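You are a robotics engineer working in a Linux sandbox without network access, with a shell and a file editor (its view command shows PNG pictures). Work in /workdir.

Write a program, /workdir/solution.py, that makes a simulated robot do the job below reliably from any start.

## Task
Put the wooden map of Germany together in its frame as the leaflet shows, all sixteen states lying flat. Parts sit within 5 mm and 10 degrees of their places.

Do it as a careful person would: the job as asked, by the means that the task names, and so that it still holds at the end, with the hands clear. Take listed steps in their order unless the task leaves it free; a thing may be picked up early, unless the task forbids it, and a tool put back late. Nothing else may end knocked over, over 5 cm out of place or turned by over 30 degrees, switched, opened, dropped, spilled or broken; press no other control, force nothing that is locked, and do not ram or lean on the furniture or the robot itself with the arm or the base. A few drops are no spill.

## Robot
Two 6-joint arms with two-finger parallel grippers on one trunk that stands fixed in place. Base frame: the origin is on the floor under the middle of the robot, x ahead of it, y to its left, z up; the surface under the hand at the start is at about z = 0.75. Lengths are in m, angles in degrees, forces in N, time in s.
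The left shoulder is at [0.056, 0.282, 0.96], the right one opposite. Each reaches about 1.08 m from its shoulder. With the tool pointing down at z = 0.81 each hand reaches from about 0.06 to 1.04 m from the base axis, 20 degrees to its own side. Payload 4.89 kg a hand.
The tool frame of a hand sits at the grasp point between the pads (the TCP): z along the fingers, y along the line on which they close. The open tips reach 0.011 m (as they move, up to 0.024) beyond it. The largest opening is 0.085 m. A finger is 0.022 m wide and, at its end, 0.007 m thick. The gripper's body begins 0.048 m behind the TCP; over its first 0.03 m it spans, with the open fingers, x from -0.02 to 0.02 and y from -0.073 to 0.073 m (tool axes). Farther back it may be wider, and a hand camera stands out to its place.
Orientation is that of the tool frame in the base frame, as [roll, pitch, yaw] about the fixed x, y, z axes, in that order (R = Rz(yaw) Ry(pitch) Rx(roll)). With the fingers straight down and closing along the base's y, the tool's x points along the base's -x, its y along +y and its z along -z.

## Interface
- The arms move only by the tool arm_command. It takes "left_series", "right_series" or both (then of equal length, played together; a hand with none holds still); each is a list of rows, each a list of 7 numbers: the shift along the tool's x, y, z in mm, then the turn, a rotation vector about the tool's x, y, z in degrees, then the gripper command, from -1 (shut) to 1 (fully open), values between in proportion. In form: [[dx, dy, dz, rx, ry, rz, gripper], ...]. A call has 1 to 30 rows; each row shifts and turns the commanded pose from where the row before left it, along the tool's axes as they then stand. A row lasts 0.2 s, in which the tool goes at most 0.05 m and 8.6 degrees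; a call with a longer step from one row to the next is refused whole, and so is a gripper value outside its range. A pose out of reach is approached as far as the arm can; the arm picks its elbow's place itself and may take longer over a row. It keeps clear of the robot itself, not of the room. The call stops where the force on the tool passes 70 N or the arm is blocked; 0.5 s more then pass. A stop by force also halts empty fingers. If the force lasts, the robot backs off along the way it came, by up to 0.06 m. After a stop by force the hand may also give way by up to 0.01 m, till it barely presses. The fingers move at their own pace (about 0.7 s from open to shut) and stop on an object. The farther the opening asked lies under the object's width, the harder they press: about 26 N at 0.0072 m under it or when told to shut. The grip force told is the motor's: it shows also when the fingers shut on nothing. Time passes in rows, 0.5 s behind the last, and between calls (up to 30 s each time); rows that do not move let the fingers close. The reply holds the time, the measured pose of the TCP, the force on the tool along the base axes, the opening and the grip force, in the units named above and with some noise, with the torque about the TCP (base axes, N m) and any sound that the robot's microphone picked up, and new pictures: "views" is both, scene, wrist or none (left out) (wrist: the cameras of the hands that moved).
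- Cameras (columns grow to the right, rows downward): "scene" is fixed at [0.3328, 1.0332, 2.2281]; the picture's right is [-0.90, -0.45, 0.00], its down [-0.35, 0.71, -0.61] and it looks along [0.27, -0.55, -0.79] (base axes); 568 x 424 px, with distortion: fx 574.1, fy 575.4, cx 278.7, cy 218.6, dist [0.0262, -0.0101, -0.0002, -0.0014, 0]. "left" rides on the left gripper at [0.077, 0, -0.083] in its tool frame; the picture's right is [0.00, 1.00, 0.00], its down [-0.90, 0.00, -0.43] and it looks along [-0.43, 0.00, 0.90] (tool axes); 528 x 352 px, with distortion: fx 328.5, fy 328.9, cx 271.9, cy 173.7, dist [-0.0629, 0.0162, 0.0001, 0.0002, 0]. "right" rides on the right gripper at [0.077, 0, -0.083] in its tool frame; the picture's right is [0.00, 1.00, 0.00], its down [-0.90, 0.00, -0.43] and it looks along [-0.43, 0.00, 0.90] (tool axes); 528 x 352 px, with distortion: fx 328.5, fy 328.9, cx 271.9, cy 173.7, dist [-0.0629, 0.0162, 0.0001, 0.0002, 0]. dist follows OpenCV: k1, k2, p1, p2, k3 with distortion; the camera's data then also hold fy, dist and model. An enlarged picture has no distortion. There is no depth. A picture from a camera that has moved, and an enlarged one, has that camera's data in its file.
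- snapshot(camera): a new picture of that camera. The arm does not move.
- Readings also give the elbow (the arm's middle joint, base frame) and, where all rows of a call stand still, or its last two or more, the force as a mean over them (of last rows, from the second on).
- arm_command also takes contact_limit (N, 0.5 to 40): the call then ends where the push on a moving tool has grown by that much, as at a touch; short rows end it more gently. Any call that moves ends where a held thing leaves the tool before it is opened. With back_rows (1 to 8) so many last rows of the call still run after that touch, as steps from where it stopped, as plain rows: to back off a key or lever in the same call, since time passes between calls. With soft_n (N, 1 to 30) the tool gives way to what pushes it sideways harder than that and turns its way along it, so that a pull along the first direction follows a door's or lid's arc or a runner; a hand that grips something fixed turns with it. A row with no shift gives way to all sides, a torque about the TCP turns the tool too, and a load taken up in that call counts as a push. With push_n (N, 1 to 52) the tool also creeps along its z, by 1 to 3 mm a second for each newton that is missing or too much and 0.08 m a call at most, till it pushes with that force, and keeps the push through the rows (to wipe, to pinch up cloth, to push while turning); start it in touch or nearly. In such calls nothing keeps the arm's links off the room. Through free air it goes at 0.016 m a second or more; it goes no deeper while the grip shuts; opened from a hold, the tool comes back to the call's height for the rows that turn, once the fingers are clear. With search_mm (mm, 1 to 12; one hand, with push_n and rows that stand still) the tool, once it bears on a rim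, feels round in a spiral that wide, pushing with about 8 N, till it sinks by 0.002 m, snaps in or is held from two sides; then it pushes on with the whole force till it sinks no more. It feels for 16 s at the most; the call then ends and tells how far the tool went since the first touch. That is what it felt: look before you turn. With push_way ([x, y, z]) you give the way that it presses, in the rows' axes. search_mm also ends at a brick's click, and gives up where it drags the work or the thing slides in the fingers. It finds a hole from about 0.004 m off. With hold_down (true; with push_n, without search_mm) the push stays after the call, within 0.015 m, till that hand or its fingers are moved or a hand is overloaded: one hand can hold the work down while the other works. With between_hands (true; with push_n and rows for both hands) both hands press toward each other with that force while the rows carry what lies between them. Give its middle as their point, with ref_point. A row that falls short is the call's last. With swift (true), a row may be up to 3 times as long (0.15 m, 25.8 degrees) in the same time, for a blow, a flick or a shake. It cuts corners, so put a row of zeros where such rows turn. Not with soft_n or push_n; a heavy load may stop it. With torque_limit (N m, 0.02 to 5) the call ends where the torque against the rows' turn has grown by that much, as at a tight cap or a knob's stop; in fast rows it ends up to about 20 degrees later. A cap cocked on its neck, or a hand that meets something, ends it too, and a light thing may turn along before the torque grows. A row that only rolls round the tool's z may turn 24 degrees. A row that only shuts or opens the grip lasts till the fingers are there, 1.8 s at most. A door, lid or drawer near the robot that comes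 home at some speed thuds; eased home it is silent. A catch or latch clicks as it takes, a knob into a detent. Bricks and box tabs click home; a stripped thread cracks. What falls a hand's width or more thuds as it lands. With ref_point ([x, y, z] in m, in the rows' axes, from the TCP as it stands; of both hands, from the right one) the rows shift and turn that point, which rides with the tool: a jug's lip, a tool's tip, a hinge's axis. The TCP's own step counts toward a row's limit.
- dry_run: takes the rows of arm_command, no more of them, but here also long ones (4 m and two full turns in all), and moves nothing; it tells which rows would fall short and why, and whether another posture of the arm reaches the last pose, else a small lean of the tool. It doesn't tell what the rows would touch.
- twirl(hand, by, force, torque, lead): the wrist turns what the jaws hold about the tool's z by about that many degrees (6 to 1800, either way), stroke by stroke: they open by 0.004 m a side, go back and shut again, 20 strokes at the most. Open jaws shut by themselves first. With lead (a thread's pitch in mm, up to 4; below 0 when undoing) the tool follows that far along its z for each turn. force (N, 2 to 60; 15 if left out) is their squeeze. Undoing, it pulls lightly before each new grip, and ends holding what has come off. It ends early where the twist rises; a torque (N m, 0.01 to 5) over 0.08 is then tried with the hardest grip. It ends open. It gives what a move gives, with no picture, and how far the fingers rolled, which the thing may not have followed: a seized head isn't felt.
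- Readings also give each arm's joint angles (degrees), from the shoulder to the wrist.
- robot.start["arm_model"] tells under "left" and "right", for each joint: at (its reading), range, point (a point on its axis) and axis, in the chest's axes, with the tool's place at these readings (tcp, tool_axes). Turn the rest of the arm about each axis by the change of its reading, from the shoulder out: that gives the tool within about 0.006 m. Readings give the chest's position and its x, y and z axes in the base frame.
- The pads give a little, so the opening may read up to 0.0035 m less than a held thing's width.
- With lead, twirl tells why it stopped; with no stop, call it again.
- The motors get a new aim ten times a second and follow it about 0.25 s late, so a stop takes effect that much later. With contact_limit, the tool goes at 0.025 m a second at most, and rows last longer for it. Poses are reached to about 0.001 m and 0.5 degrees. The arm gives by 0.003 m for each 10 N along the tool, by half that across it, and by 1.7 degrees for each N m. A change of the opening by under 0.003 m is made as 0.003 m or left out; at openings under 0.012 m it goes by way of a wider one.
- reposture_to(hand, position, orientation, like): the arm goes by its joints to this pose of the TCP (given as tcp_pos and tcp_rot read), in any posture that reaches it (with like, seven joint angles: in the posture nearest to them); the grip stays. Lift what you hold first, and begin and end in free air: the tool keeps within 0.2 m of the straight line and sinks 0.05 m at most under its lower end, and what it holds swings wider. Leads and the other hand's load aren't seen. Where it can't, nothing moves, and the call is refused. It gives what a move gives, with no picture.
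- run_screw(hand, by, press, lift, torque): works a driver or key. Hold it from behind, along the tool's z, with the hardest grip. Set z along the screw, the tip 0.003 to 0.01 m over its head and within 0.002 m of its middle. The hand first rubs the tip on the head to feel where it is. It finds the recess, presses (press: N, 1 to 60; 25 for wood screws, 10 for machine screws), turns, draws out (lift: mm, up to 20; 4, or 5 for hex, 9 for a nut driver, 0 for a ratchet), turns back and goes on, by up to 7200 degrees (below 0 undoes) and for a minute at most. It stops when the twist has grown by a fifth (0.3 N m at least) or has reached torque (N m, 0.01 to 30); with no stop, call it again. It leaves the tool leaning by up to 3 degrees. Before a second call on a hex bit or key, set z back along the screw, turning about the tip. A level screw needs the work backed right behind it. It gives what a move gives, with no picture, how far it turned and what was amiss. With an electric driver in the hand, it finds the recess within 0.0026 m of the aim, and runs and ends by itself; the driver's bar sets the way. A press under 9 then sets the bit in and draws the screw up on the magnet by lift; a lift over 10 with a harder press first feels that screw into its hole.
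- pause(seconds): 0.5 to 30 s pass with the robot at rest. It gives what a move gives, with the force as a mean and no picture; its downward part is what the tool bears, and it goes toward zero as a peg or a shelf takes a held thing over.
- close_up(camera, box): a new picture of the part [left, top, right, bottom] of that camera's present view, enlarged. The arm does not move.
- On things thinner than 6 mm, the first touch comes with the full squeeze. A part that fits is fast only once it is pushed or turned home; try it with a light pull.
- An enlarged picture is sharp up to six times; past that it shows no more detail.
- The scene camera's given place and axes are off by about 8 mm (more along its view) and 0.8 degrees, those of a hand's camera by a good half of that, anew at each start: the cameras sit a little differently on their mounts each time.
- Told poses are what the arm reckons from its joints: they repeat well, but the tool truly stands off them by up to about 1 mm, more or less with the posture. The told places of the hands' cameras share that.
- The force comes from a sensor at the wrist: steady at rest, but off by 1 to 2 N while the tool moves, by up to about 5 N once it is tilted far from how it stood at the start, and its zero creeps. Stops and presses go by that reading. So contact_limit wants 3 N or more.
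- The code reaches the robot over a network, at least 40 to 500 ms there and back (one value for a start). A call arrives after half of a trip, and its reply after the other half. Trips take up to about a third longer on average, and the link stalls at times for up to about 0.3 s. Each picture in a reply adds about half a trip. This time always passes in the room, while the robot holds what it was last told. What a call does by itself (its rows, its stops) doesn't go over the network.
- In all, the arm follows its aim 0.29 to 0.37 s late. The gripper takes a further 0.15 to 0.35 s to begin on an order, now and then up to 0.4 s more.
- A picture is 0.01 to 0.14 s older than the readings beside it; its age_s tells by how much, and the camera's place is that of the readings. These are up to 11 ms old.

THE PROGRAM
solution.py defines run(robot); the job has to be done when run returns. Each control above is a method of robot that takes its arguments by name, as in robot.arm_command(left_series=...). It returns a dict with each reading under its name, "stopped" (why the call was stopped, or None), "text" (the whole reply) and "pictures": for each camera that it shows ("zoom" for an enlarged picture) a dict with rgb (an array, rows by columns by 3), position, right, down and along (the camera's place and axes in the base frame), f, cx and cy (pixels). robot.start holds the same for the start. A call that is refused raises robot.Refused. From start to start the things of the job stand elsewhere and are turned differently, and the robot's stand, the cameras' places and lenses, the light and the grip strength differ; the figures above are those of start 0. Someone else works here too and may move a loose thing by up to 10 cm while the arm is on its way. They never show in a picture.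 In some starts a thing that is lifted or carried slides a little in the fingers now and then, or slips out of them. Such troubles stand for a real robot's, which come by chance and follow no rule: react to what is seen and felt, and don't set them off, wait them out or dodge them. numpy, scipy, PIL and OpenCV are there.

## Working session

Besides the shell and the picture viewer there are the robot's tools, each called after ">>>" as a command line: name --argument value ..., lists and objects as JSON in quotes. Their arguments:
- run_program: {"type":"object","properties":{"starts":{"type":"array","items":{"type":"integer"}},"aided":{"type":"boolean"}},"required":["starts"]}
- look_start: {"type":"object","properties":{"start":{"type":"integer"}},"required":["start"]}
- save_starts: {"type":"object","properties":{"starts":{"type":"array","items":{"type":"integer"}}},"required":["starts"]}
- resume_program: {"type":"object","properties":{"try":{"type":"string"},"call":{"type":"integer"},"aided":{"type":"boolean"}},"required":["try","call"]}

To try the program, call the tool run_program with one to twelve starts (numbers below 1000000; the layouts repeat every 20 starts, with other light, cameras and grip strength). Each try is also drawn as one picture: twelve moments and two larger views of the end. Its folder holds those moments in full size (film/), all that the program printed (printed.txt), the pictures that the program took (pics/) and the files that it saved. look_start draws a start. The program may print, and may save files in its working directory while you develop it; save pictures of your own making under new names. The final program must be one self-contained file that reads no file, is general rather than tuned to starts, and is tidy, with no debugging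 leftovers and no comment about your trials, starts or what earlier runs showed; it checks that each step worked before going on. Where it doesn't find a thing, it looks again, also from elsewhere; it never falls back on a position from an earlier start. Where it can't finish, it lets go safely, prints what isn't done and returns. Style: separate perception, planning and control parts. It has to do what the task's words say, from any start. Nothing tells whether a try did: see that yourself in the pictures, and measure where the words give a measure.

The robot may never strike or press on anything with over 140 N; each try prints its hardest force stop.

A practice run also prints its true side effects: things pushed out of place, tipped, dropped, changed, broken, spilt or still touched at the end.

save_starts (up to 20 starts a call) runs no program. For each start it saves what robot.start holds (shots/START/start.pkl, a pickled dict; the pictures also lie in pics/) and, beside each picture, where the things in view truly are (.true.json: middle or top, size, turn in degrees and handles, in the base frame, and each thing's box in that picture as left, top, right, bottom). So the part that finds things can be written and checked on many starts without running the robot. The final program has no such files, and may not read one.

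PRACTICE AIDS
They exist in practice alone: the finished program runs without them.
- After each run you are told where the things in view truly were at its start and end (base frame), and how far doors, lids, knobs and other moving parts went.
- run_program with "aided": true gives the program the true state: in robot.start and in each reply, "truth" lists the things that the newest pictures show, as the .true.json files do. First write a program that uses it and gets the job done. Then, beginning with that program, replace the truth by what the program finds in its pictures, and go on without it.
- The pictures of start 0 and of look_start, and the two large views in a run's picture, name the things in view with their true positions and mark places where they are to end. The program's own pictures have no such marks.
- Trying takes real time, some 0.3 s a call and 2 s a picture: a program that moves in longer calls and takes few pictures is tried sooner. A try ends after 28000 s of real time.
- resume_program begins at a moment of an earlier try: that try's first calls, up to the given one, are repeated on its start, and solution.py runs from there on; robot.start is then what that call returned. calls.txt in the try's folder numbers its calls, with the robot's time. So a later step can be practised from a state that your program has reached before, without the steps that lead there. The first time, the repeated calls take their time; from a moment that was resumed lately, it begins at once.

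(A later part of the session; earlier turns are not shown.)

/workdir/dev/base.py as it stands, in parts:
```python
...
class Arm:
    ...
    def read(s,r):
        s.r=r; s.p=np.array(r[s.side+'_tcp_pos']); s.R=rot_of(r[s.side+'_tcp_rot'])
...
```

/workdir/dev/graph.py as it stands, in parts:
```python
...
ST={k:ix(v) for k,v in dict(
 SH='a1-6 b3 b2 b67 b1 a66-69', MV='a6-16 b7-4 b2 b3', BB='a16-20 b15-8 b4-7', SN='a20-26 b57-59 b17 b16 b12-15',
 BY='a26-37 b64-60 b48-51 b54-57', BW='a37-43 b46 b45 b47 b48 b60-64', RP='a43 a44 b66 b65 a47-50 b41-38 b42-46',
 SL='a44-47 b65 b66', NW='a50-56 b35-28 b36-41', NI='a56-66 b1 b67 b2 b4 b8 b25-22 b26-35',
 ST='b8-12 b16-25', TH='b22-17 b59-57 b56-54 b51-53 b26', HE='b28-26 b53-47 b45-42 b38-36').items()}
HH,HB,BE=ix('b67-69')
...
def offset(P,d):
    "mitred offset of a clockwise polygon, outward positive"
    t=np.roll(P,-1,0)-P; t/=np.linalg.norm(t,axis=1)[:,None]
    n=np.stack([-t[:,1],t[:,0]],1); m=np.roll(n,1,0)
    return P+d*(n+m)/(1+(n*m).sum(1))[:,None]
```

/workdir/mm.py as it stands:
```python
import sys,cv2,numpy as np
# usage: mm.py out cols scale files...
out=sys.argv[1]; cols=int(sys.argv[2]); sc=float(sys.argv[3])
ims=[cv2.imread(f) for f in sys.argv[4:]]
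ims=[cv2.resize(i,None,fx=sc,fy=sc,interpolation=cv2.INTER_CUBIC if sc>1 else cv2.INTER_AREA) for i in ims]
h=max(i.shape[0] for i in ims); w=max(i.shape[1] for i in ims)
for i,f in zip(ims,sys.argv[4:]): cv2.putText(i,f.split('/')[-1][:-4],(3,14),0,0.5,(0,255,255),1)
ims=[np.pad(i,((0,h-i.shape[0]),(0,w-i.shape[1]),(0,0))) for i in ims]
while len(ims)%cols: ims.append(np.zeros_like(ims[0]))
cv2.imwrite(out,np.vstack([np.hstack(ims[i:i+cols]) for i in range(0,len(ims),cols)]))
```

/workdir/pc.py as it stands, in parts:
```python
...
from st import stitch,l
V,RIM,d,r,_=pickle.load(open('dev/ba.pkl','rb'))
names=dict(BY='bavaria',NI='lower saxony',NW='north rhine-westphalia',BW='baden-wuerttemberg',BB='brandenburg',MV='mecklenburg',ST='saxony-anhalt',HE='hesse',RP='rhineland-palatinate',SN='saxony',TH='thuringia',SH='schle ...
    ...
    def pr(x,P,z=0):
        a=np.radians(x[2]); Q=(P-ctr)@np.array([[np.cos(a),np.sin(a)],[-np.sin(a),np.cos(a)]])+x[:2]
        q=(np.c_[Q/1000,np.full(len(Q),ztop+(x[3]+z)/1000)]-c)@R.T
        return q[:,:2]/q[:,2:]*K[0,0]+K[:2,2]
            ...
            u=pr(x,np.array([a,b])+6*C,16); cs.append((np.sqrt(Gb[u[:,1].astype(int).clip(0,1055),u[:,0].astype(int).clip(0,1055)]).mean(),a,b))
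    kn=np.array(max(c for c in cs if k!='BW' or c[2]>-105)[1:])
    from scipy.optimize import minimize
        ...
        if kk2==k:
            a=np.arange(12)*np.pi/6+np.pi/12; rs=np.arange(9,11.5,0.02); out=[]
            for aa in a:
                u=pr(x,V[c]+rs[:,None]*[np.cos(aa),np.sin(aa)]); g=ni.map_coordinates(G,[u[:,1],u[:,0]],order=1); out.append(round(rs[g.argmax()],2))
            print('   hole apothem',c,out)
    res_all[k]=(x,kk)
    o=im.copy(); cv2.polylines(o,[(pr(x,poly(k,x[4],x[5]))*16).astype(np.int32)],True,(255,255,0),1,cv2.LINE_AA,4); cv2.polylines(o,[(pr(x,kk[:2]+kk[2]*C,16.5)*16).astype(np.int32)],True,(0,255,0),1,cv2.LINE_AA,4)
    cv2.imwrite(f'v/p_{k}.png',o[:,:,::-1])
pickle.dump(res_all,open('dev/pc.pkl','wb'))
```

View /workdir/v/a.png

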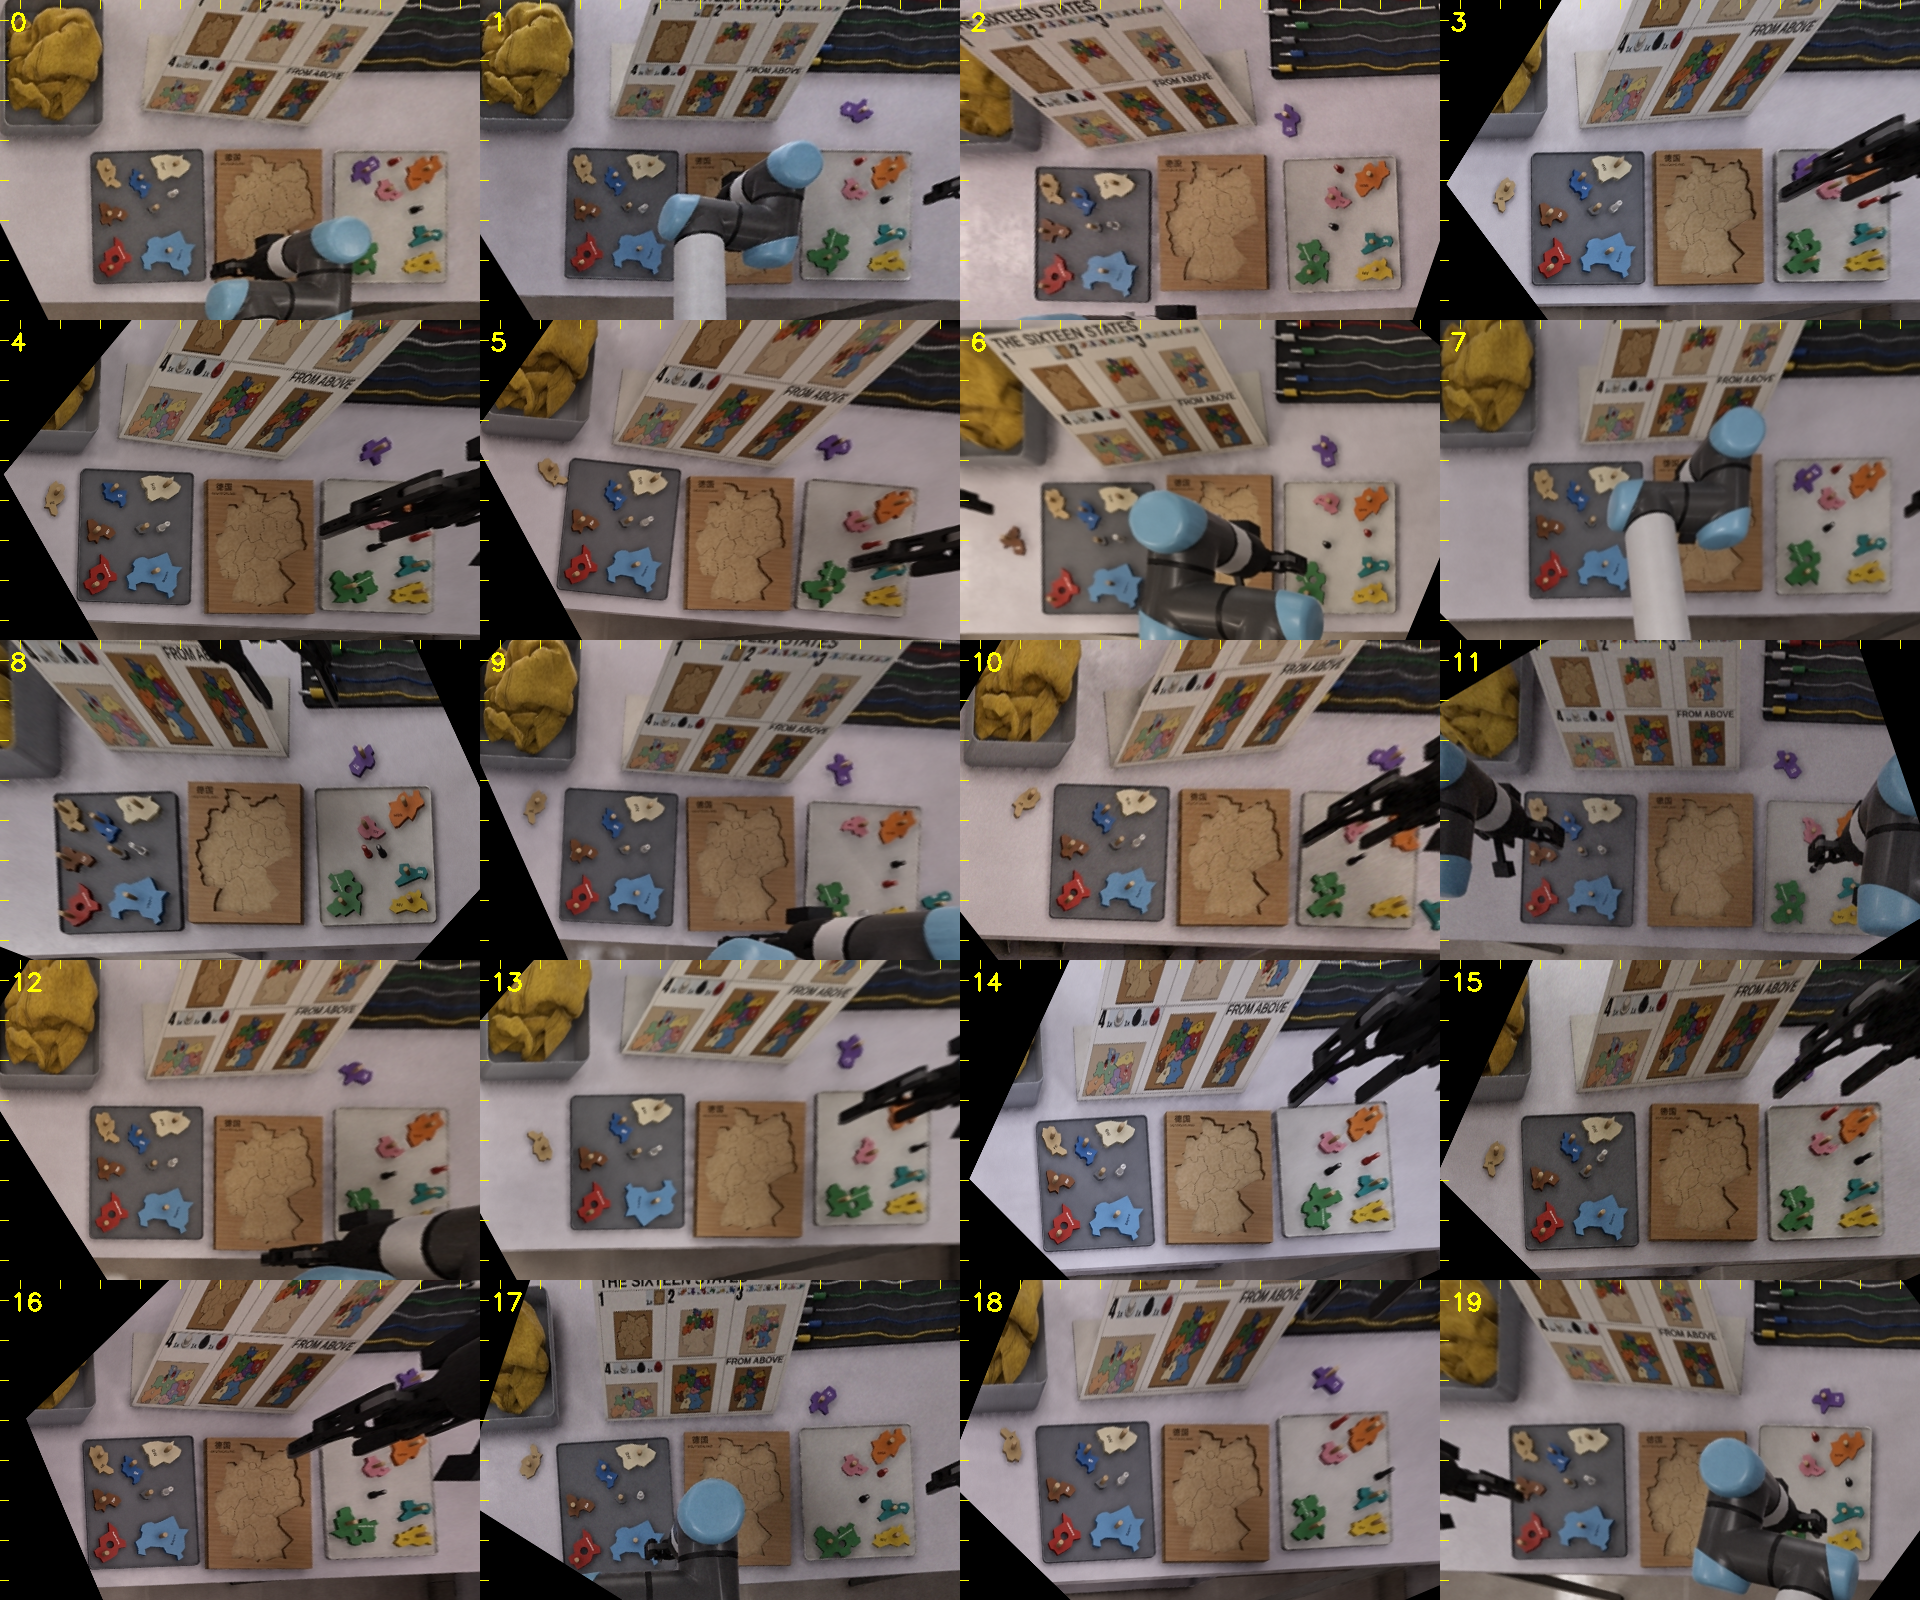

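```bash
cd /workdir; python3 - <<'E'
s=open('pc.py').read()
s=s.replace("c[2]>-105","(-105<c[2]<-75 and -45<c[1]<-15)")
s=s.replace("rs=np.arange(9,11.5,0.02)","rs=np.arange(8,11.5,0.02)").replace("round(rs[g.argmax()],2)","round(float(rs[g.argmax()]),2)")
s=s.replace("    res_all[k]=(x,kk)","""    for kk2,c in (('BB',V[BE]),('NI',V[HB]),('NI',V[HH]),('SH',V[HH]),('BW',np.array([-35,-92]))):
        if kk2==k:
            X,Y=np.meshgrid(np.arange(-200,200)/10,-np.arange(-200,200)/10); u=pr(x,c+np.c_[X.ravel(),Y.ravel()])
            o=cv2.remap(im,u[:,0].reshape(400,400).astype('f4'),u[:,1].reshape(400,400).astype('f4'),2); o=(255*(o/255)**0.7).astype('u1')
            cv2.circle(o,(200,200),100,(255,255,0)); cv2.imwrite(f'v/h_{k}{int(c[0])}.png',o[:,:,::-1])
    res_all[k]=(x,kk)""")
s+='''
for n,dz in (('berlin peg',6.1),('hamburg peg',-7.8),('bremen peg',-7.8)):
    p=[x[2] for x in l if x[0]==n][0]; im=p['rgb'].astype(float)
    G=np.sqrt(sum(ni.gaussian_gradient_magnitude(im[...,j],1.2)**2 for j in range(3)))
    D=p['position'][2]*1000-760-dz; out=[]
    for r0,h in ((9,0),(5.9,18)):
        rp=r0*p['f']/(D-h)
        f=lambda q:-np.sqrt(ni.map_coordinates(G,[q[1]+q[2]*C[:,1],q[0]+q[2]*C[:,0]],order=1)).mean()
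        q=min(([a,b,rp*s] for a in range(190,300,2) for b in range(130,250,2) for s in(.97,1,1.03)),key=f); q=minimize(f,q,method='Nelder-Mead').x; out.append(round(q[2]*(D-h)/p['f'],2))
    print(n,out)
'''
open('pc.py','w').write(s)
E
python3 pc.py | grep -E "BW|hole|peg"; python3 mm.py v/a.png 5 1 v/h_*.png
```

```text
Traceback (most recent call last):
  File "/workdir/pc.py", line 74, in <module>
    o=im.copy(); cv2.polylines(o,[(pr(x,poly(k,x[4],x[5]))*16).astype(np.int32)],True,(255,255,0),1,cv2.LINE_AA,4); cv2.polylines(o,[(pr(x,kk[:2]+kk[2]*C,16.5)*16).astype(np.int32)],True,(0,255,0),1,cv2.LINE_AA,4)
                                   ~~^^^^^^^^^^^^^^^^^^^^^
  File "/workdir/pc.py", line 21, in pr
    q=(np.c_[Q/1000,np.full(len(Q),ztop+(x[3]+z)/1000)]-c)@R.T
       ~~~~~~~~~~~~~~~~~~~~~~~~~~~~~~~~~~~~~~~~~~~~~~~~^~
ValueError: operands could not be broadcast together with shapes (25,3) (2,) 
[ WARN:0@0.008] global loadsave.cpp:275 findDecoder imread_('v/h_*.png'): can't open/read file: check file path/integrity
Traceback (most recent call last):
  File "/workdir/mm.py", line 5, in <module>
    ims=[cv2.resize(i,None,fx=sc,fy=sc,interpolation=cv2.INTER_CUBIC if sc>1 else cv2.INTER_AREA) for i in ims]
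         ~~~~~~~~~~^^^^^^^^^^^^^^^^^^^^^^^^^^^^^^^^^^^^^^^^^^^^^^^^^^^^^^^^^^^^^^^^^^^^^^^^^^^^^^
cv2.error: OpenCV(4.12.0) /io/opencv/modules/imgproc/src/resize.cpp:4208: error: (-215:Assertion failed) !ssize.empty() in function 'resize'
```

View /workdir/v/a.png

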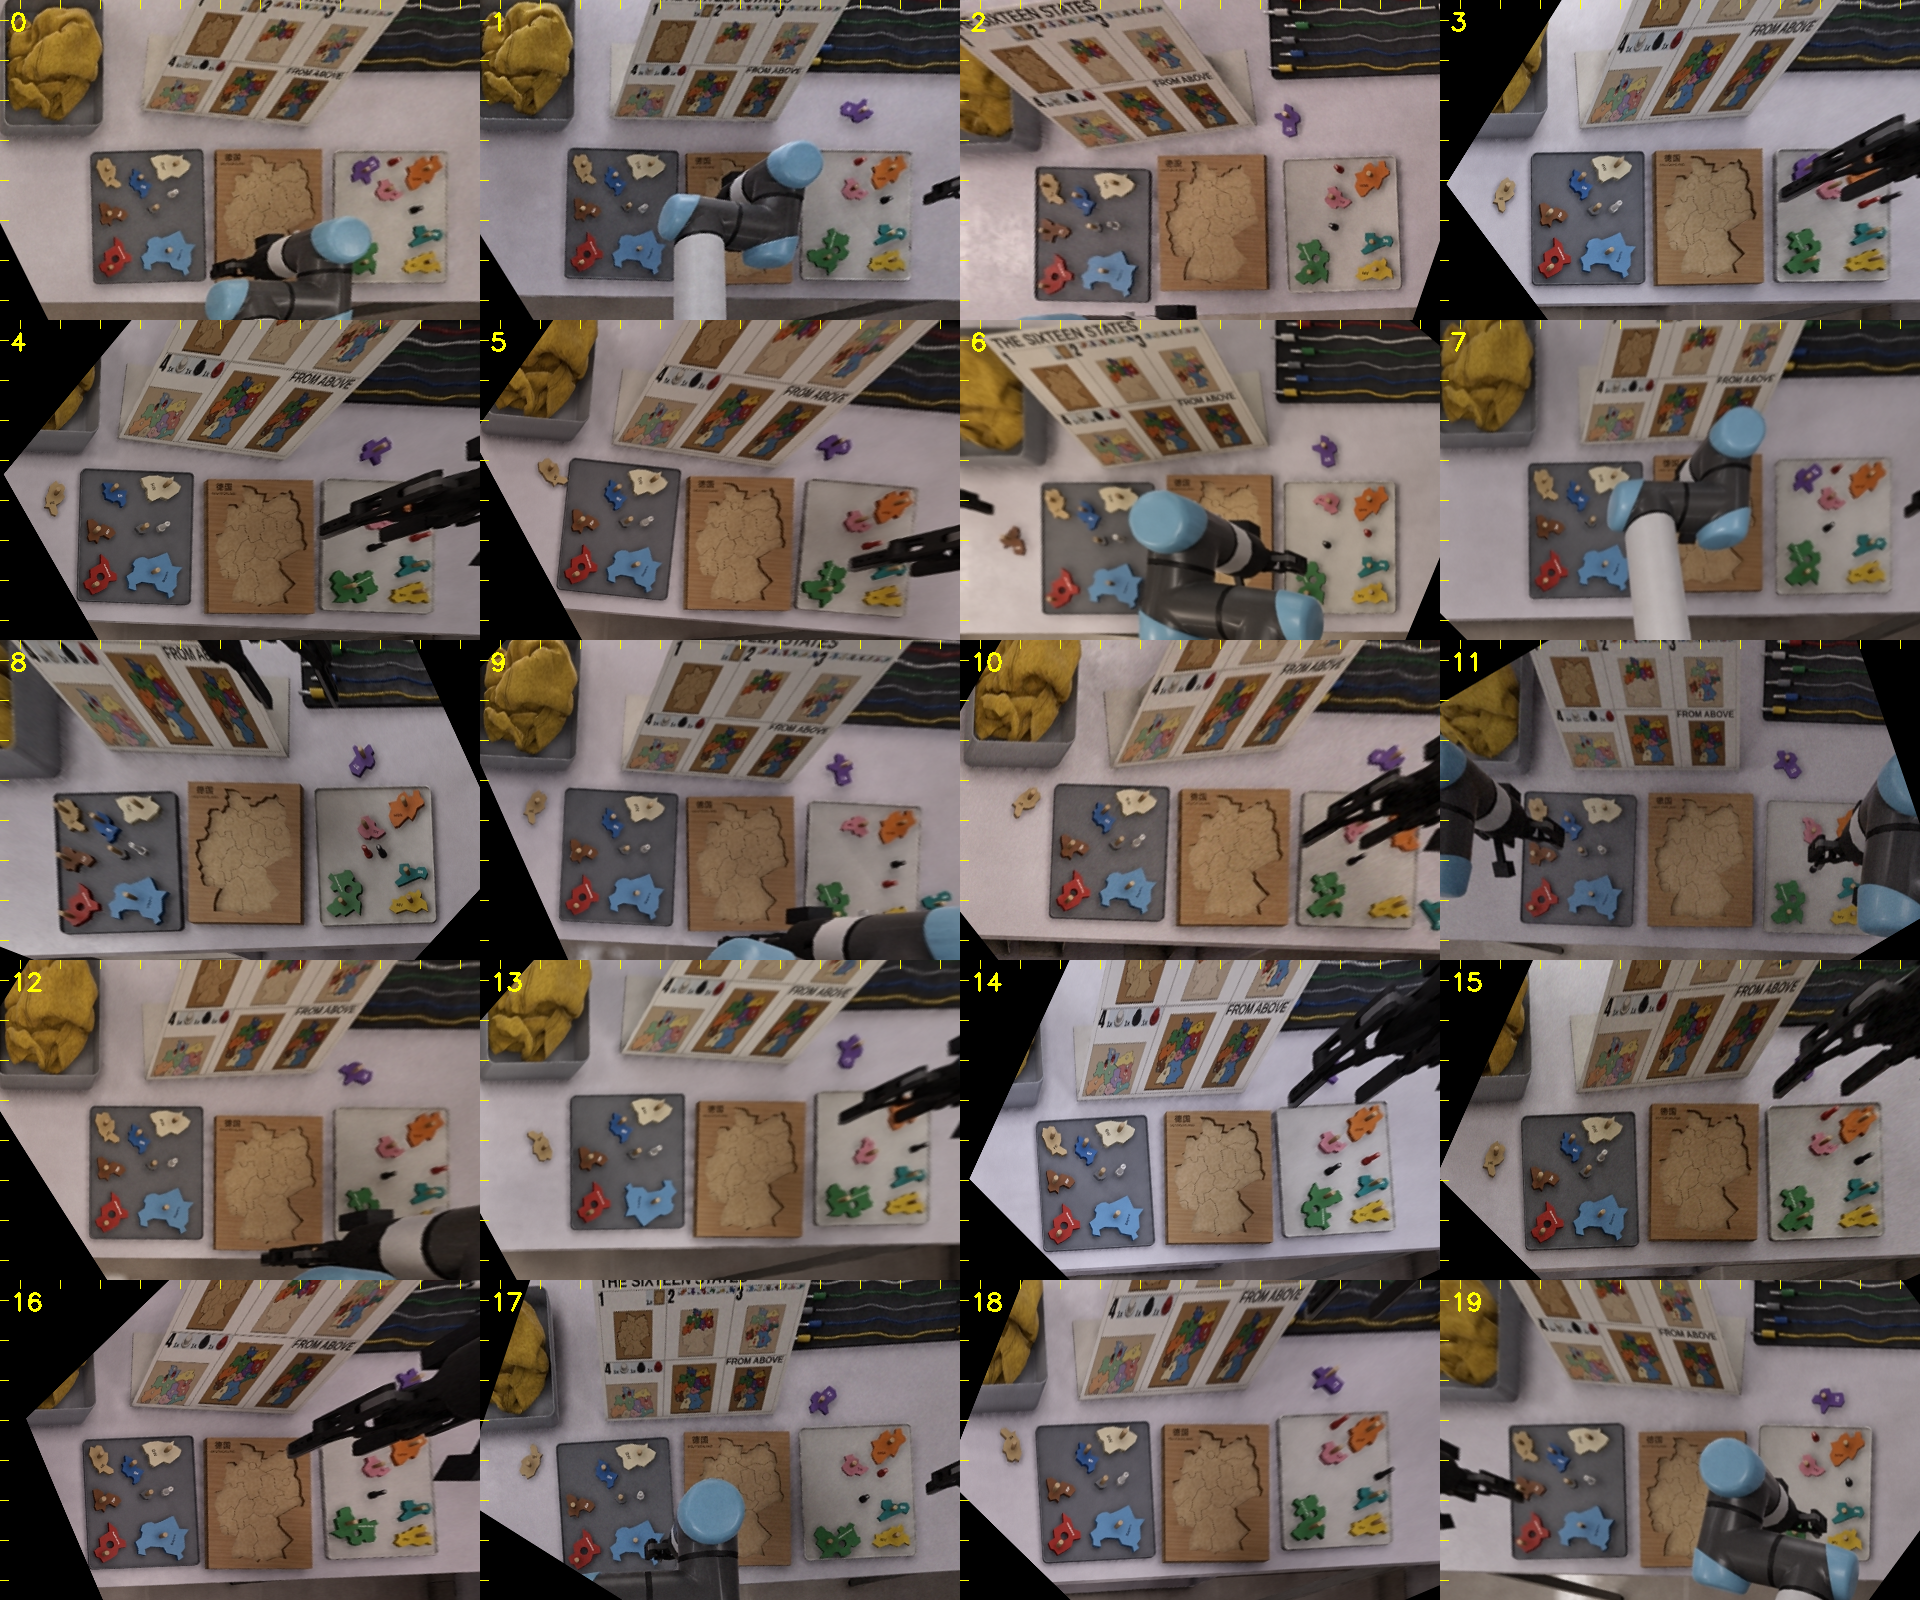

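```bash
cd /workdir; sed -i 's/for kk2,c in/for kk2,cc in/; s/V\[c\]+rs/V[cc]+rs/; s/apothem.,c,out/apothem'"'"',cc,out/; s/u=pr(x,c+np.c_/u=pr(x,cc+np.c_/; s/{int(c\[0\])}/{int(cc[0])}/' pc.py; python3 pc.py | cut -c1-200 && python3 mm.py v/h.png 5 0.8 v/h_*.png
```

```text
BY d [ 1.65 -8.95 -0.06  6.13] gf 0.35 gp 0.48 med 0.25 edge max mm 0.23 size [119.3 125.9] [0.119, 0.126, 0.024] knob [ 23.51 -78.7    5.9 ]
NI d [-2.54 -2.1   0.01 -7.08] gf 0.51 gp 0.48 med 0.34 edge max mm 0.29 size [119.2  98.4] [0.119, 0.099, 0.024] knob [-12.05  55.48   6.1 ]
   hole apothem 136 [9.36, 9.26, 9.52, 9.6, 9.44, 9.28, 9.44, 9.46, 9.56, 9.58, 9.66, 9.64]
   hole apothem 135 [11.46, 9.32, 8.88, 9.9, 10.3, 9.66, 9.64, 9.6, 9.58, 9.5, 9.44, 8.4]
NW d [-1.56 -1.99  0.16 -8.23] gf 0.52 gp 0.39 med 0.23 edge max mm 0.18 size [86.7 83.8] [0.087, 0.084, 0.024] knob [-69.91  19.6    5.94]
BW d [ 1.02 -9.65  0.17  6.3 ] gf 0.59 gp 0.37 med 0.25 edge max mm 0.15 size [70.4 86.9] [0.07, 0.087, 0.024] knob [-33.86 -91.13   5.96]
BB d [ 1.14 -9.74  0.37  5.02] gf 0.54 gp 0.30 med 0.25 edge max mm 0.19 size [83.3 83.3] [0.083, 0.083, 0.024] knob [86.2  29.69  6.21]
   hole apothem 137 [9.68, 9.68, 9.76, 9.64, 9.64, 9.78, 9.66, 9.68, 9.66, 9.6, 9.52, 9.5]
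MV d [-1.96 -1.68 -0.44 -8.48] gf 0.41 gp 0.45 med 0.25 edge max mm 0.16 size [93.2 60.2] [0.093, 0.06, 0.024] knob [ 56.96 109.71   5.96]
ST d [-2.09 -1.64 -0.34 -7.36] gf 0.50 gp 0.47 med 0.25 edge max mm 0.22 size [62.  80.2] [0.062, 0.08, 0.024] knob [30.91 27.66  5.92]
HE d [ 2.05 -9.23  0.69  6.51] gf 0.50 gp 0.49 med 0.26 edge max mm 0.15 size [57.9 86.3] [0.058, 0.086, 0.024] knob [-32.85 -11.47   5.61]
RP d [ 1.55 -9.49  0.5   5.61] gf 0.36 gp 0.44 med 0.25 edge max mm 0.11 size [57.7 75.7] [0.058, 0.076, 0.024] knob [-82.52 -38.06   5.93]
SN d [-1.6  -2.44  0.19 -8.19] gf 0.45 gp 0.48 med 0.24 edge max mm 0.19 size [76.  56.5] [0.076, 0.056, 0.024] knob [68.2  -3.3   5.96]
TH d [-2.35 -2.25 -0.17 -7.21] gf 0.50 gp 0.49 med 0.25 edge max mm 0.3 size [65.8 53.2] [0.066, 0.053, 0.024] knob [ 8.63 -8.69  5.94]
SH d [ 1.68 -9.41  0.01  6.13] gf 0.44 gp 0.46 med 0.24 edge max mm 0.07 size [59.1 59.4] [0.059, 0.059, 0.024] knob [-22.81 130.04   6.02]
   hole apothem 135 [9.64, 9.68, 9.64, 9.72, 9.66, 10.7, 9.02, 10.42, 9.16, 8.48, 10.8, 9.7]
SL d [ 2.03 -9.25  0.09 -9.15] gf 0.44 gp -0.23 med 0.21 edge max mm 0.04 size [24.4 25.1] [0.024, 0.025, 0.024] knob [-87.39 -68.13   6.25]
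berlin peg [np.float64(9.03), np.float64(5.77)]
hamburg peg [np.float64(8.97), np.float64(5.63)]
bremen peg [np.float64(8.96), np.float64(6.12)]
```

View /workdir/v/h.png

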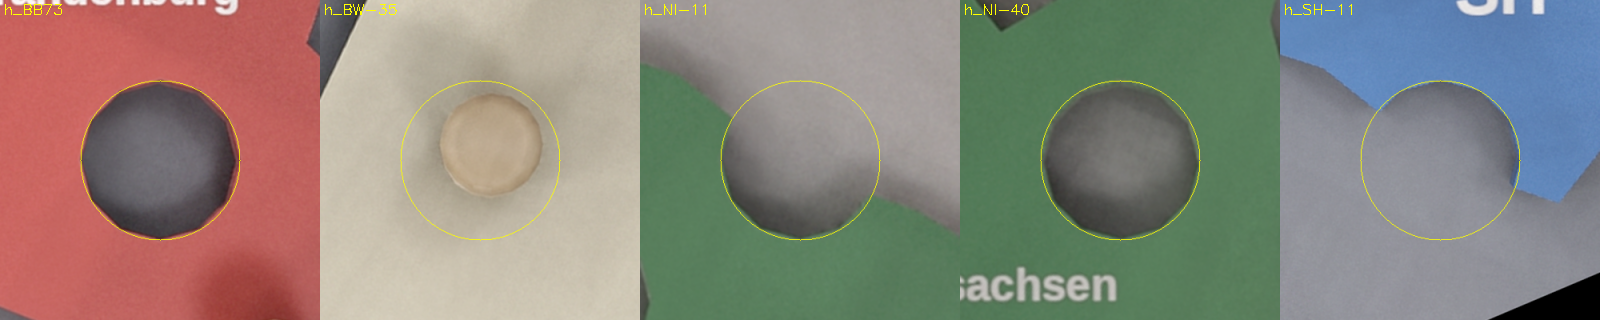

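```bash
cd /workdir; cat > gen_model.py <<'E'
import sys; sys.path.insert(0,'dev')
from graph import *
import pickle,textwrap
V,RIM,d,r,_=pickle.load(open('dev/ba.pkl','rb')); pc=pickle.load(open('dev/pc.pkl','rb'))
W=V.copy(); W[:69]=offset(RIM,-0.5)
print('\n'.join(textwrap.wrap(' '.join('(%.2f,~%.2f),'%tuple(p) for p in W),108,initial_indent='    ',subsequent_indent='    ')).replace('~',' '))
def runs(p):
    o=[];i=0
    while i<len(p):
        j=i
        if j+1<len(p) and abs(p[j+1]-p[j])==1:
            s=p[j+1]-p[j]
            while j+1<len(p) and p[j+1]-p[j]==s: j+=1
        o.append(f'{p[i]}-{p[j]}' if j>i else str(p[i])); i=j+1
    return ' '.join(o)
for k,p in ST.items(): print(k,repr(runs(p)),pc[k][1][:2].round(1))
E
python3 gen_model.py
python3 - <<'E'
import pickle,numpy as np,cv2
l=pickle.load(open('/workdir/runs/005_start13/log.pkl','rb'))
for tag in('frame0','frame1'):
  ps=[x[2] for x in l if x[0]==tag]; a=ps[0]; out=[]
  for b in ps[1:]:
    s=b['f']/a['f']; M=np.array([[1/s,0,a['cx']-b['cx']/s],[0,1/s,a['cy']-b['cy']/s]])
    up=cv2.warpAffine(a['rgb'].mean(2).astype('f4'),M,(528,354),flags=cv2.INTER_CUBIC|cv2.WARP_INVERSE_MAP)
    g=cv2.GaussianBlur(b['rgb'].mean(2).astype('f4'),(0,0),s*0.9)
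    try:
        cc,W=cv2.findTransformECC(g[20:-20,20:-20],up[20:-20,20:-20],np.eye(2,3,dtype='f4'),cv2.MOTION_TRANSLATION); out.append([*(W[:,2]/s),cc])
    except Exception as e: pass
  print(tag,s,np.median(out,0),np.std(out,0))
E
```

```text
    (-46.08, 149.99), (-23.93, 148.07), (-11.51, 142.16), (-7.78, 131.07), (14.57, 130.24), (9.73, 112.49),
    (24.75, 112.47), (30.92, 120.39), (41.07, 122.40), (50.99, 132.98), (65.76, 131.05), (72.00, 140.41),
    (80.60, 130.28), (78.13, 120.02), (93.12, 111.30), (98.08, 88.13), (91.81, 69.90), (103.81, 57.99),
    (106.05, 37.51), (105.54, 18.51), (113.75, 5.85), (108.09, -9.76), (96.63, -6.04), (75.86, -17.64),
    (62.32, -26.64), (45.77, -35.53), (50.76, -45.42), (49.51, -55.25), (60.62, -68.97), (84.07, -92.21),
    (57.80, -117.49), (64.46, -141.32), (43.40, -135.08), (15.97, -146.10), (1.01, -140.97),
    (-6.37, -149.99), (-20.08, -140.19), (-41.32, -133.46), (-51.23, -138.98), (-71.59, -139.40),
    (-71.13, -118.53), (-64.87, -97.85), (-55.48, -84.09), (-76.15, -78.94), (-84.93, -81.30),
    (-94.81, -77.75), (-101.78, -60.85), (-98.54, -50.48), (-107.97, -40.23), (-101.52, -30.40),
    (-110.54, -13.71), (-113.50, -2.78), (-106.02, 12.71), (-111.67, 27.63), (-92.37, 31.58),
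    (-85.39, 45.01), (-93.03, 57.23), (-84.85, 61.23), (-81.12, 85.01), (-85.62, 90.07), (-79.89, 101.87),
    (-61.25, 102.66), (-55.03, 94.78), (-48.27, 98.70), (-46.25, 109.33), (-38.77, 110.58),
    (-40.03, 122.30), (-45.65, 127.53), (-38.29, 134.99), (-26.90, 106.68), (3.48, 89.44), (12.17, 100.80),
    (20.83, 78.78), (45.78, 89.13), (68.13, 83.81), (83.18, 94.81), (28.45, 76.15), (43.18, 69.14),
    (45.80, 39.54), (65.86, 31.49), (65.83, 22.15), (68.17, 12.50), (84.61, 10.44), (90.28, 16.82),
    (43.20, 17.88), (44.47, -0.83), (40.86, -5.16), (24.56, 0.78), (23.50, 11.13), (12.19, 12.52),
    (5.51, 20.88), (2.84, 35.51), (13.84, 41.48), (8.53, 69.11), (-13.11, 11.17), (-21.47, 11.17),
    (-25.79, 21.21), (-25.78, 29.48), (-33.77, 39.48), (-35.16, 54.53), (-50.00, 53.13), (-50.94, 42.07),
    (-61.86, 39.54), (-69.81, 53.21), (-43.80, 10.49), (-48.82, -1.84), (-58.12, -15.80), (-66.15, -7.18),
    (-78.30, -16.09), (-91.33, -28.57), (-58.84, -31.58), (-65.83, -40.12), (-53.80, -43.44),
    (-50.80, -60.15), (-49.14, -71.35), (-40.14, -66.46), (-33.82, -60.18), (-36.46, -39.43),
    (-23.91, -35.55), (-10.16, -22.82), (-13.80, -15.81), (-6.50, 0.81), (5.86, -33.47), (18.53, -32.42),
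    (22.22, -25.82), (36.50, -26.81), (44.33, -18.99), (53.24, -7.15), (-20.25, -52.16), (-8.87, -62.95),
    (-0.16, -94.09), (-11.44, -106.46), (-8.48, -132.18), (-84.84, -55.11), (-76.87, -61.08),
    (-11.48, 95.47), (-40.14, 78.14), (73.15, 55.16),
SH '0-5 71-70 135 69 65-68' [-22.8 130. ]
MV '5-15 75-72 70-71' [ 57.  109.7]
BB '15-19 83-76 72-75' [86.2 29.7]
SN '19-25 125-127 85-84 80-83' [68.2 -3.3]
BY '25-36 132-128 116-119 122-125' [ 23.5 -78.7]
BW '36-42 114-113 115-116 128-132' [-33.9 -91.1]
RP '42-43 134-133 46-49 109-106 110-114' [-82.5 -38.1]
SL '43-46 133-134' [-87.4 -68.1]
NW '49-55 103-96 104-109' [-69.9  19.6]
NI '55-65 69 135 70 72 76 93-90 94-103' [-12.   55.5]
ST '76-80 84-93' [30.9 27.7]
TH '90-85 127-122 119-121 94' [ 8.6 -8.7]
HE '96-94 121-115 113-110 106-104' [-32.8 -11.5]
frame0 5.8587408117609465 [-0.35317391 -0.36954768  0.97314315] [0.1167783  0.06363109 0.03140023]
frame1 3.811760945989134 [-0.32743979 -0.30622524  0.98150585] [0.09358611 0.07232608 0.02442844]
```

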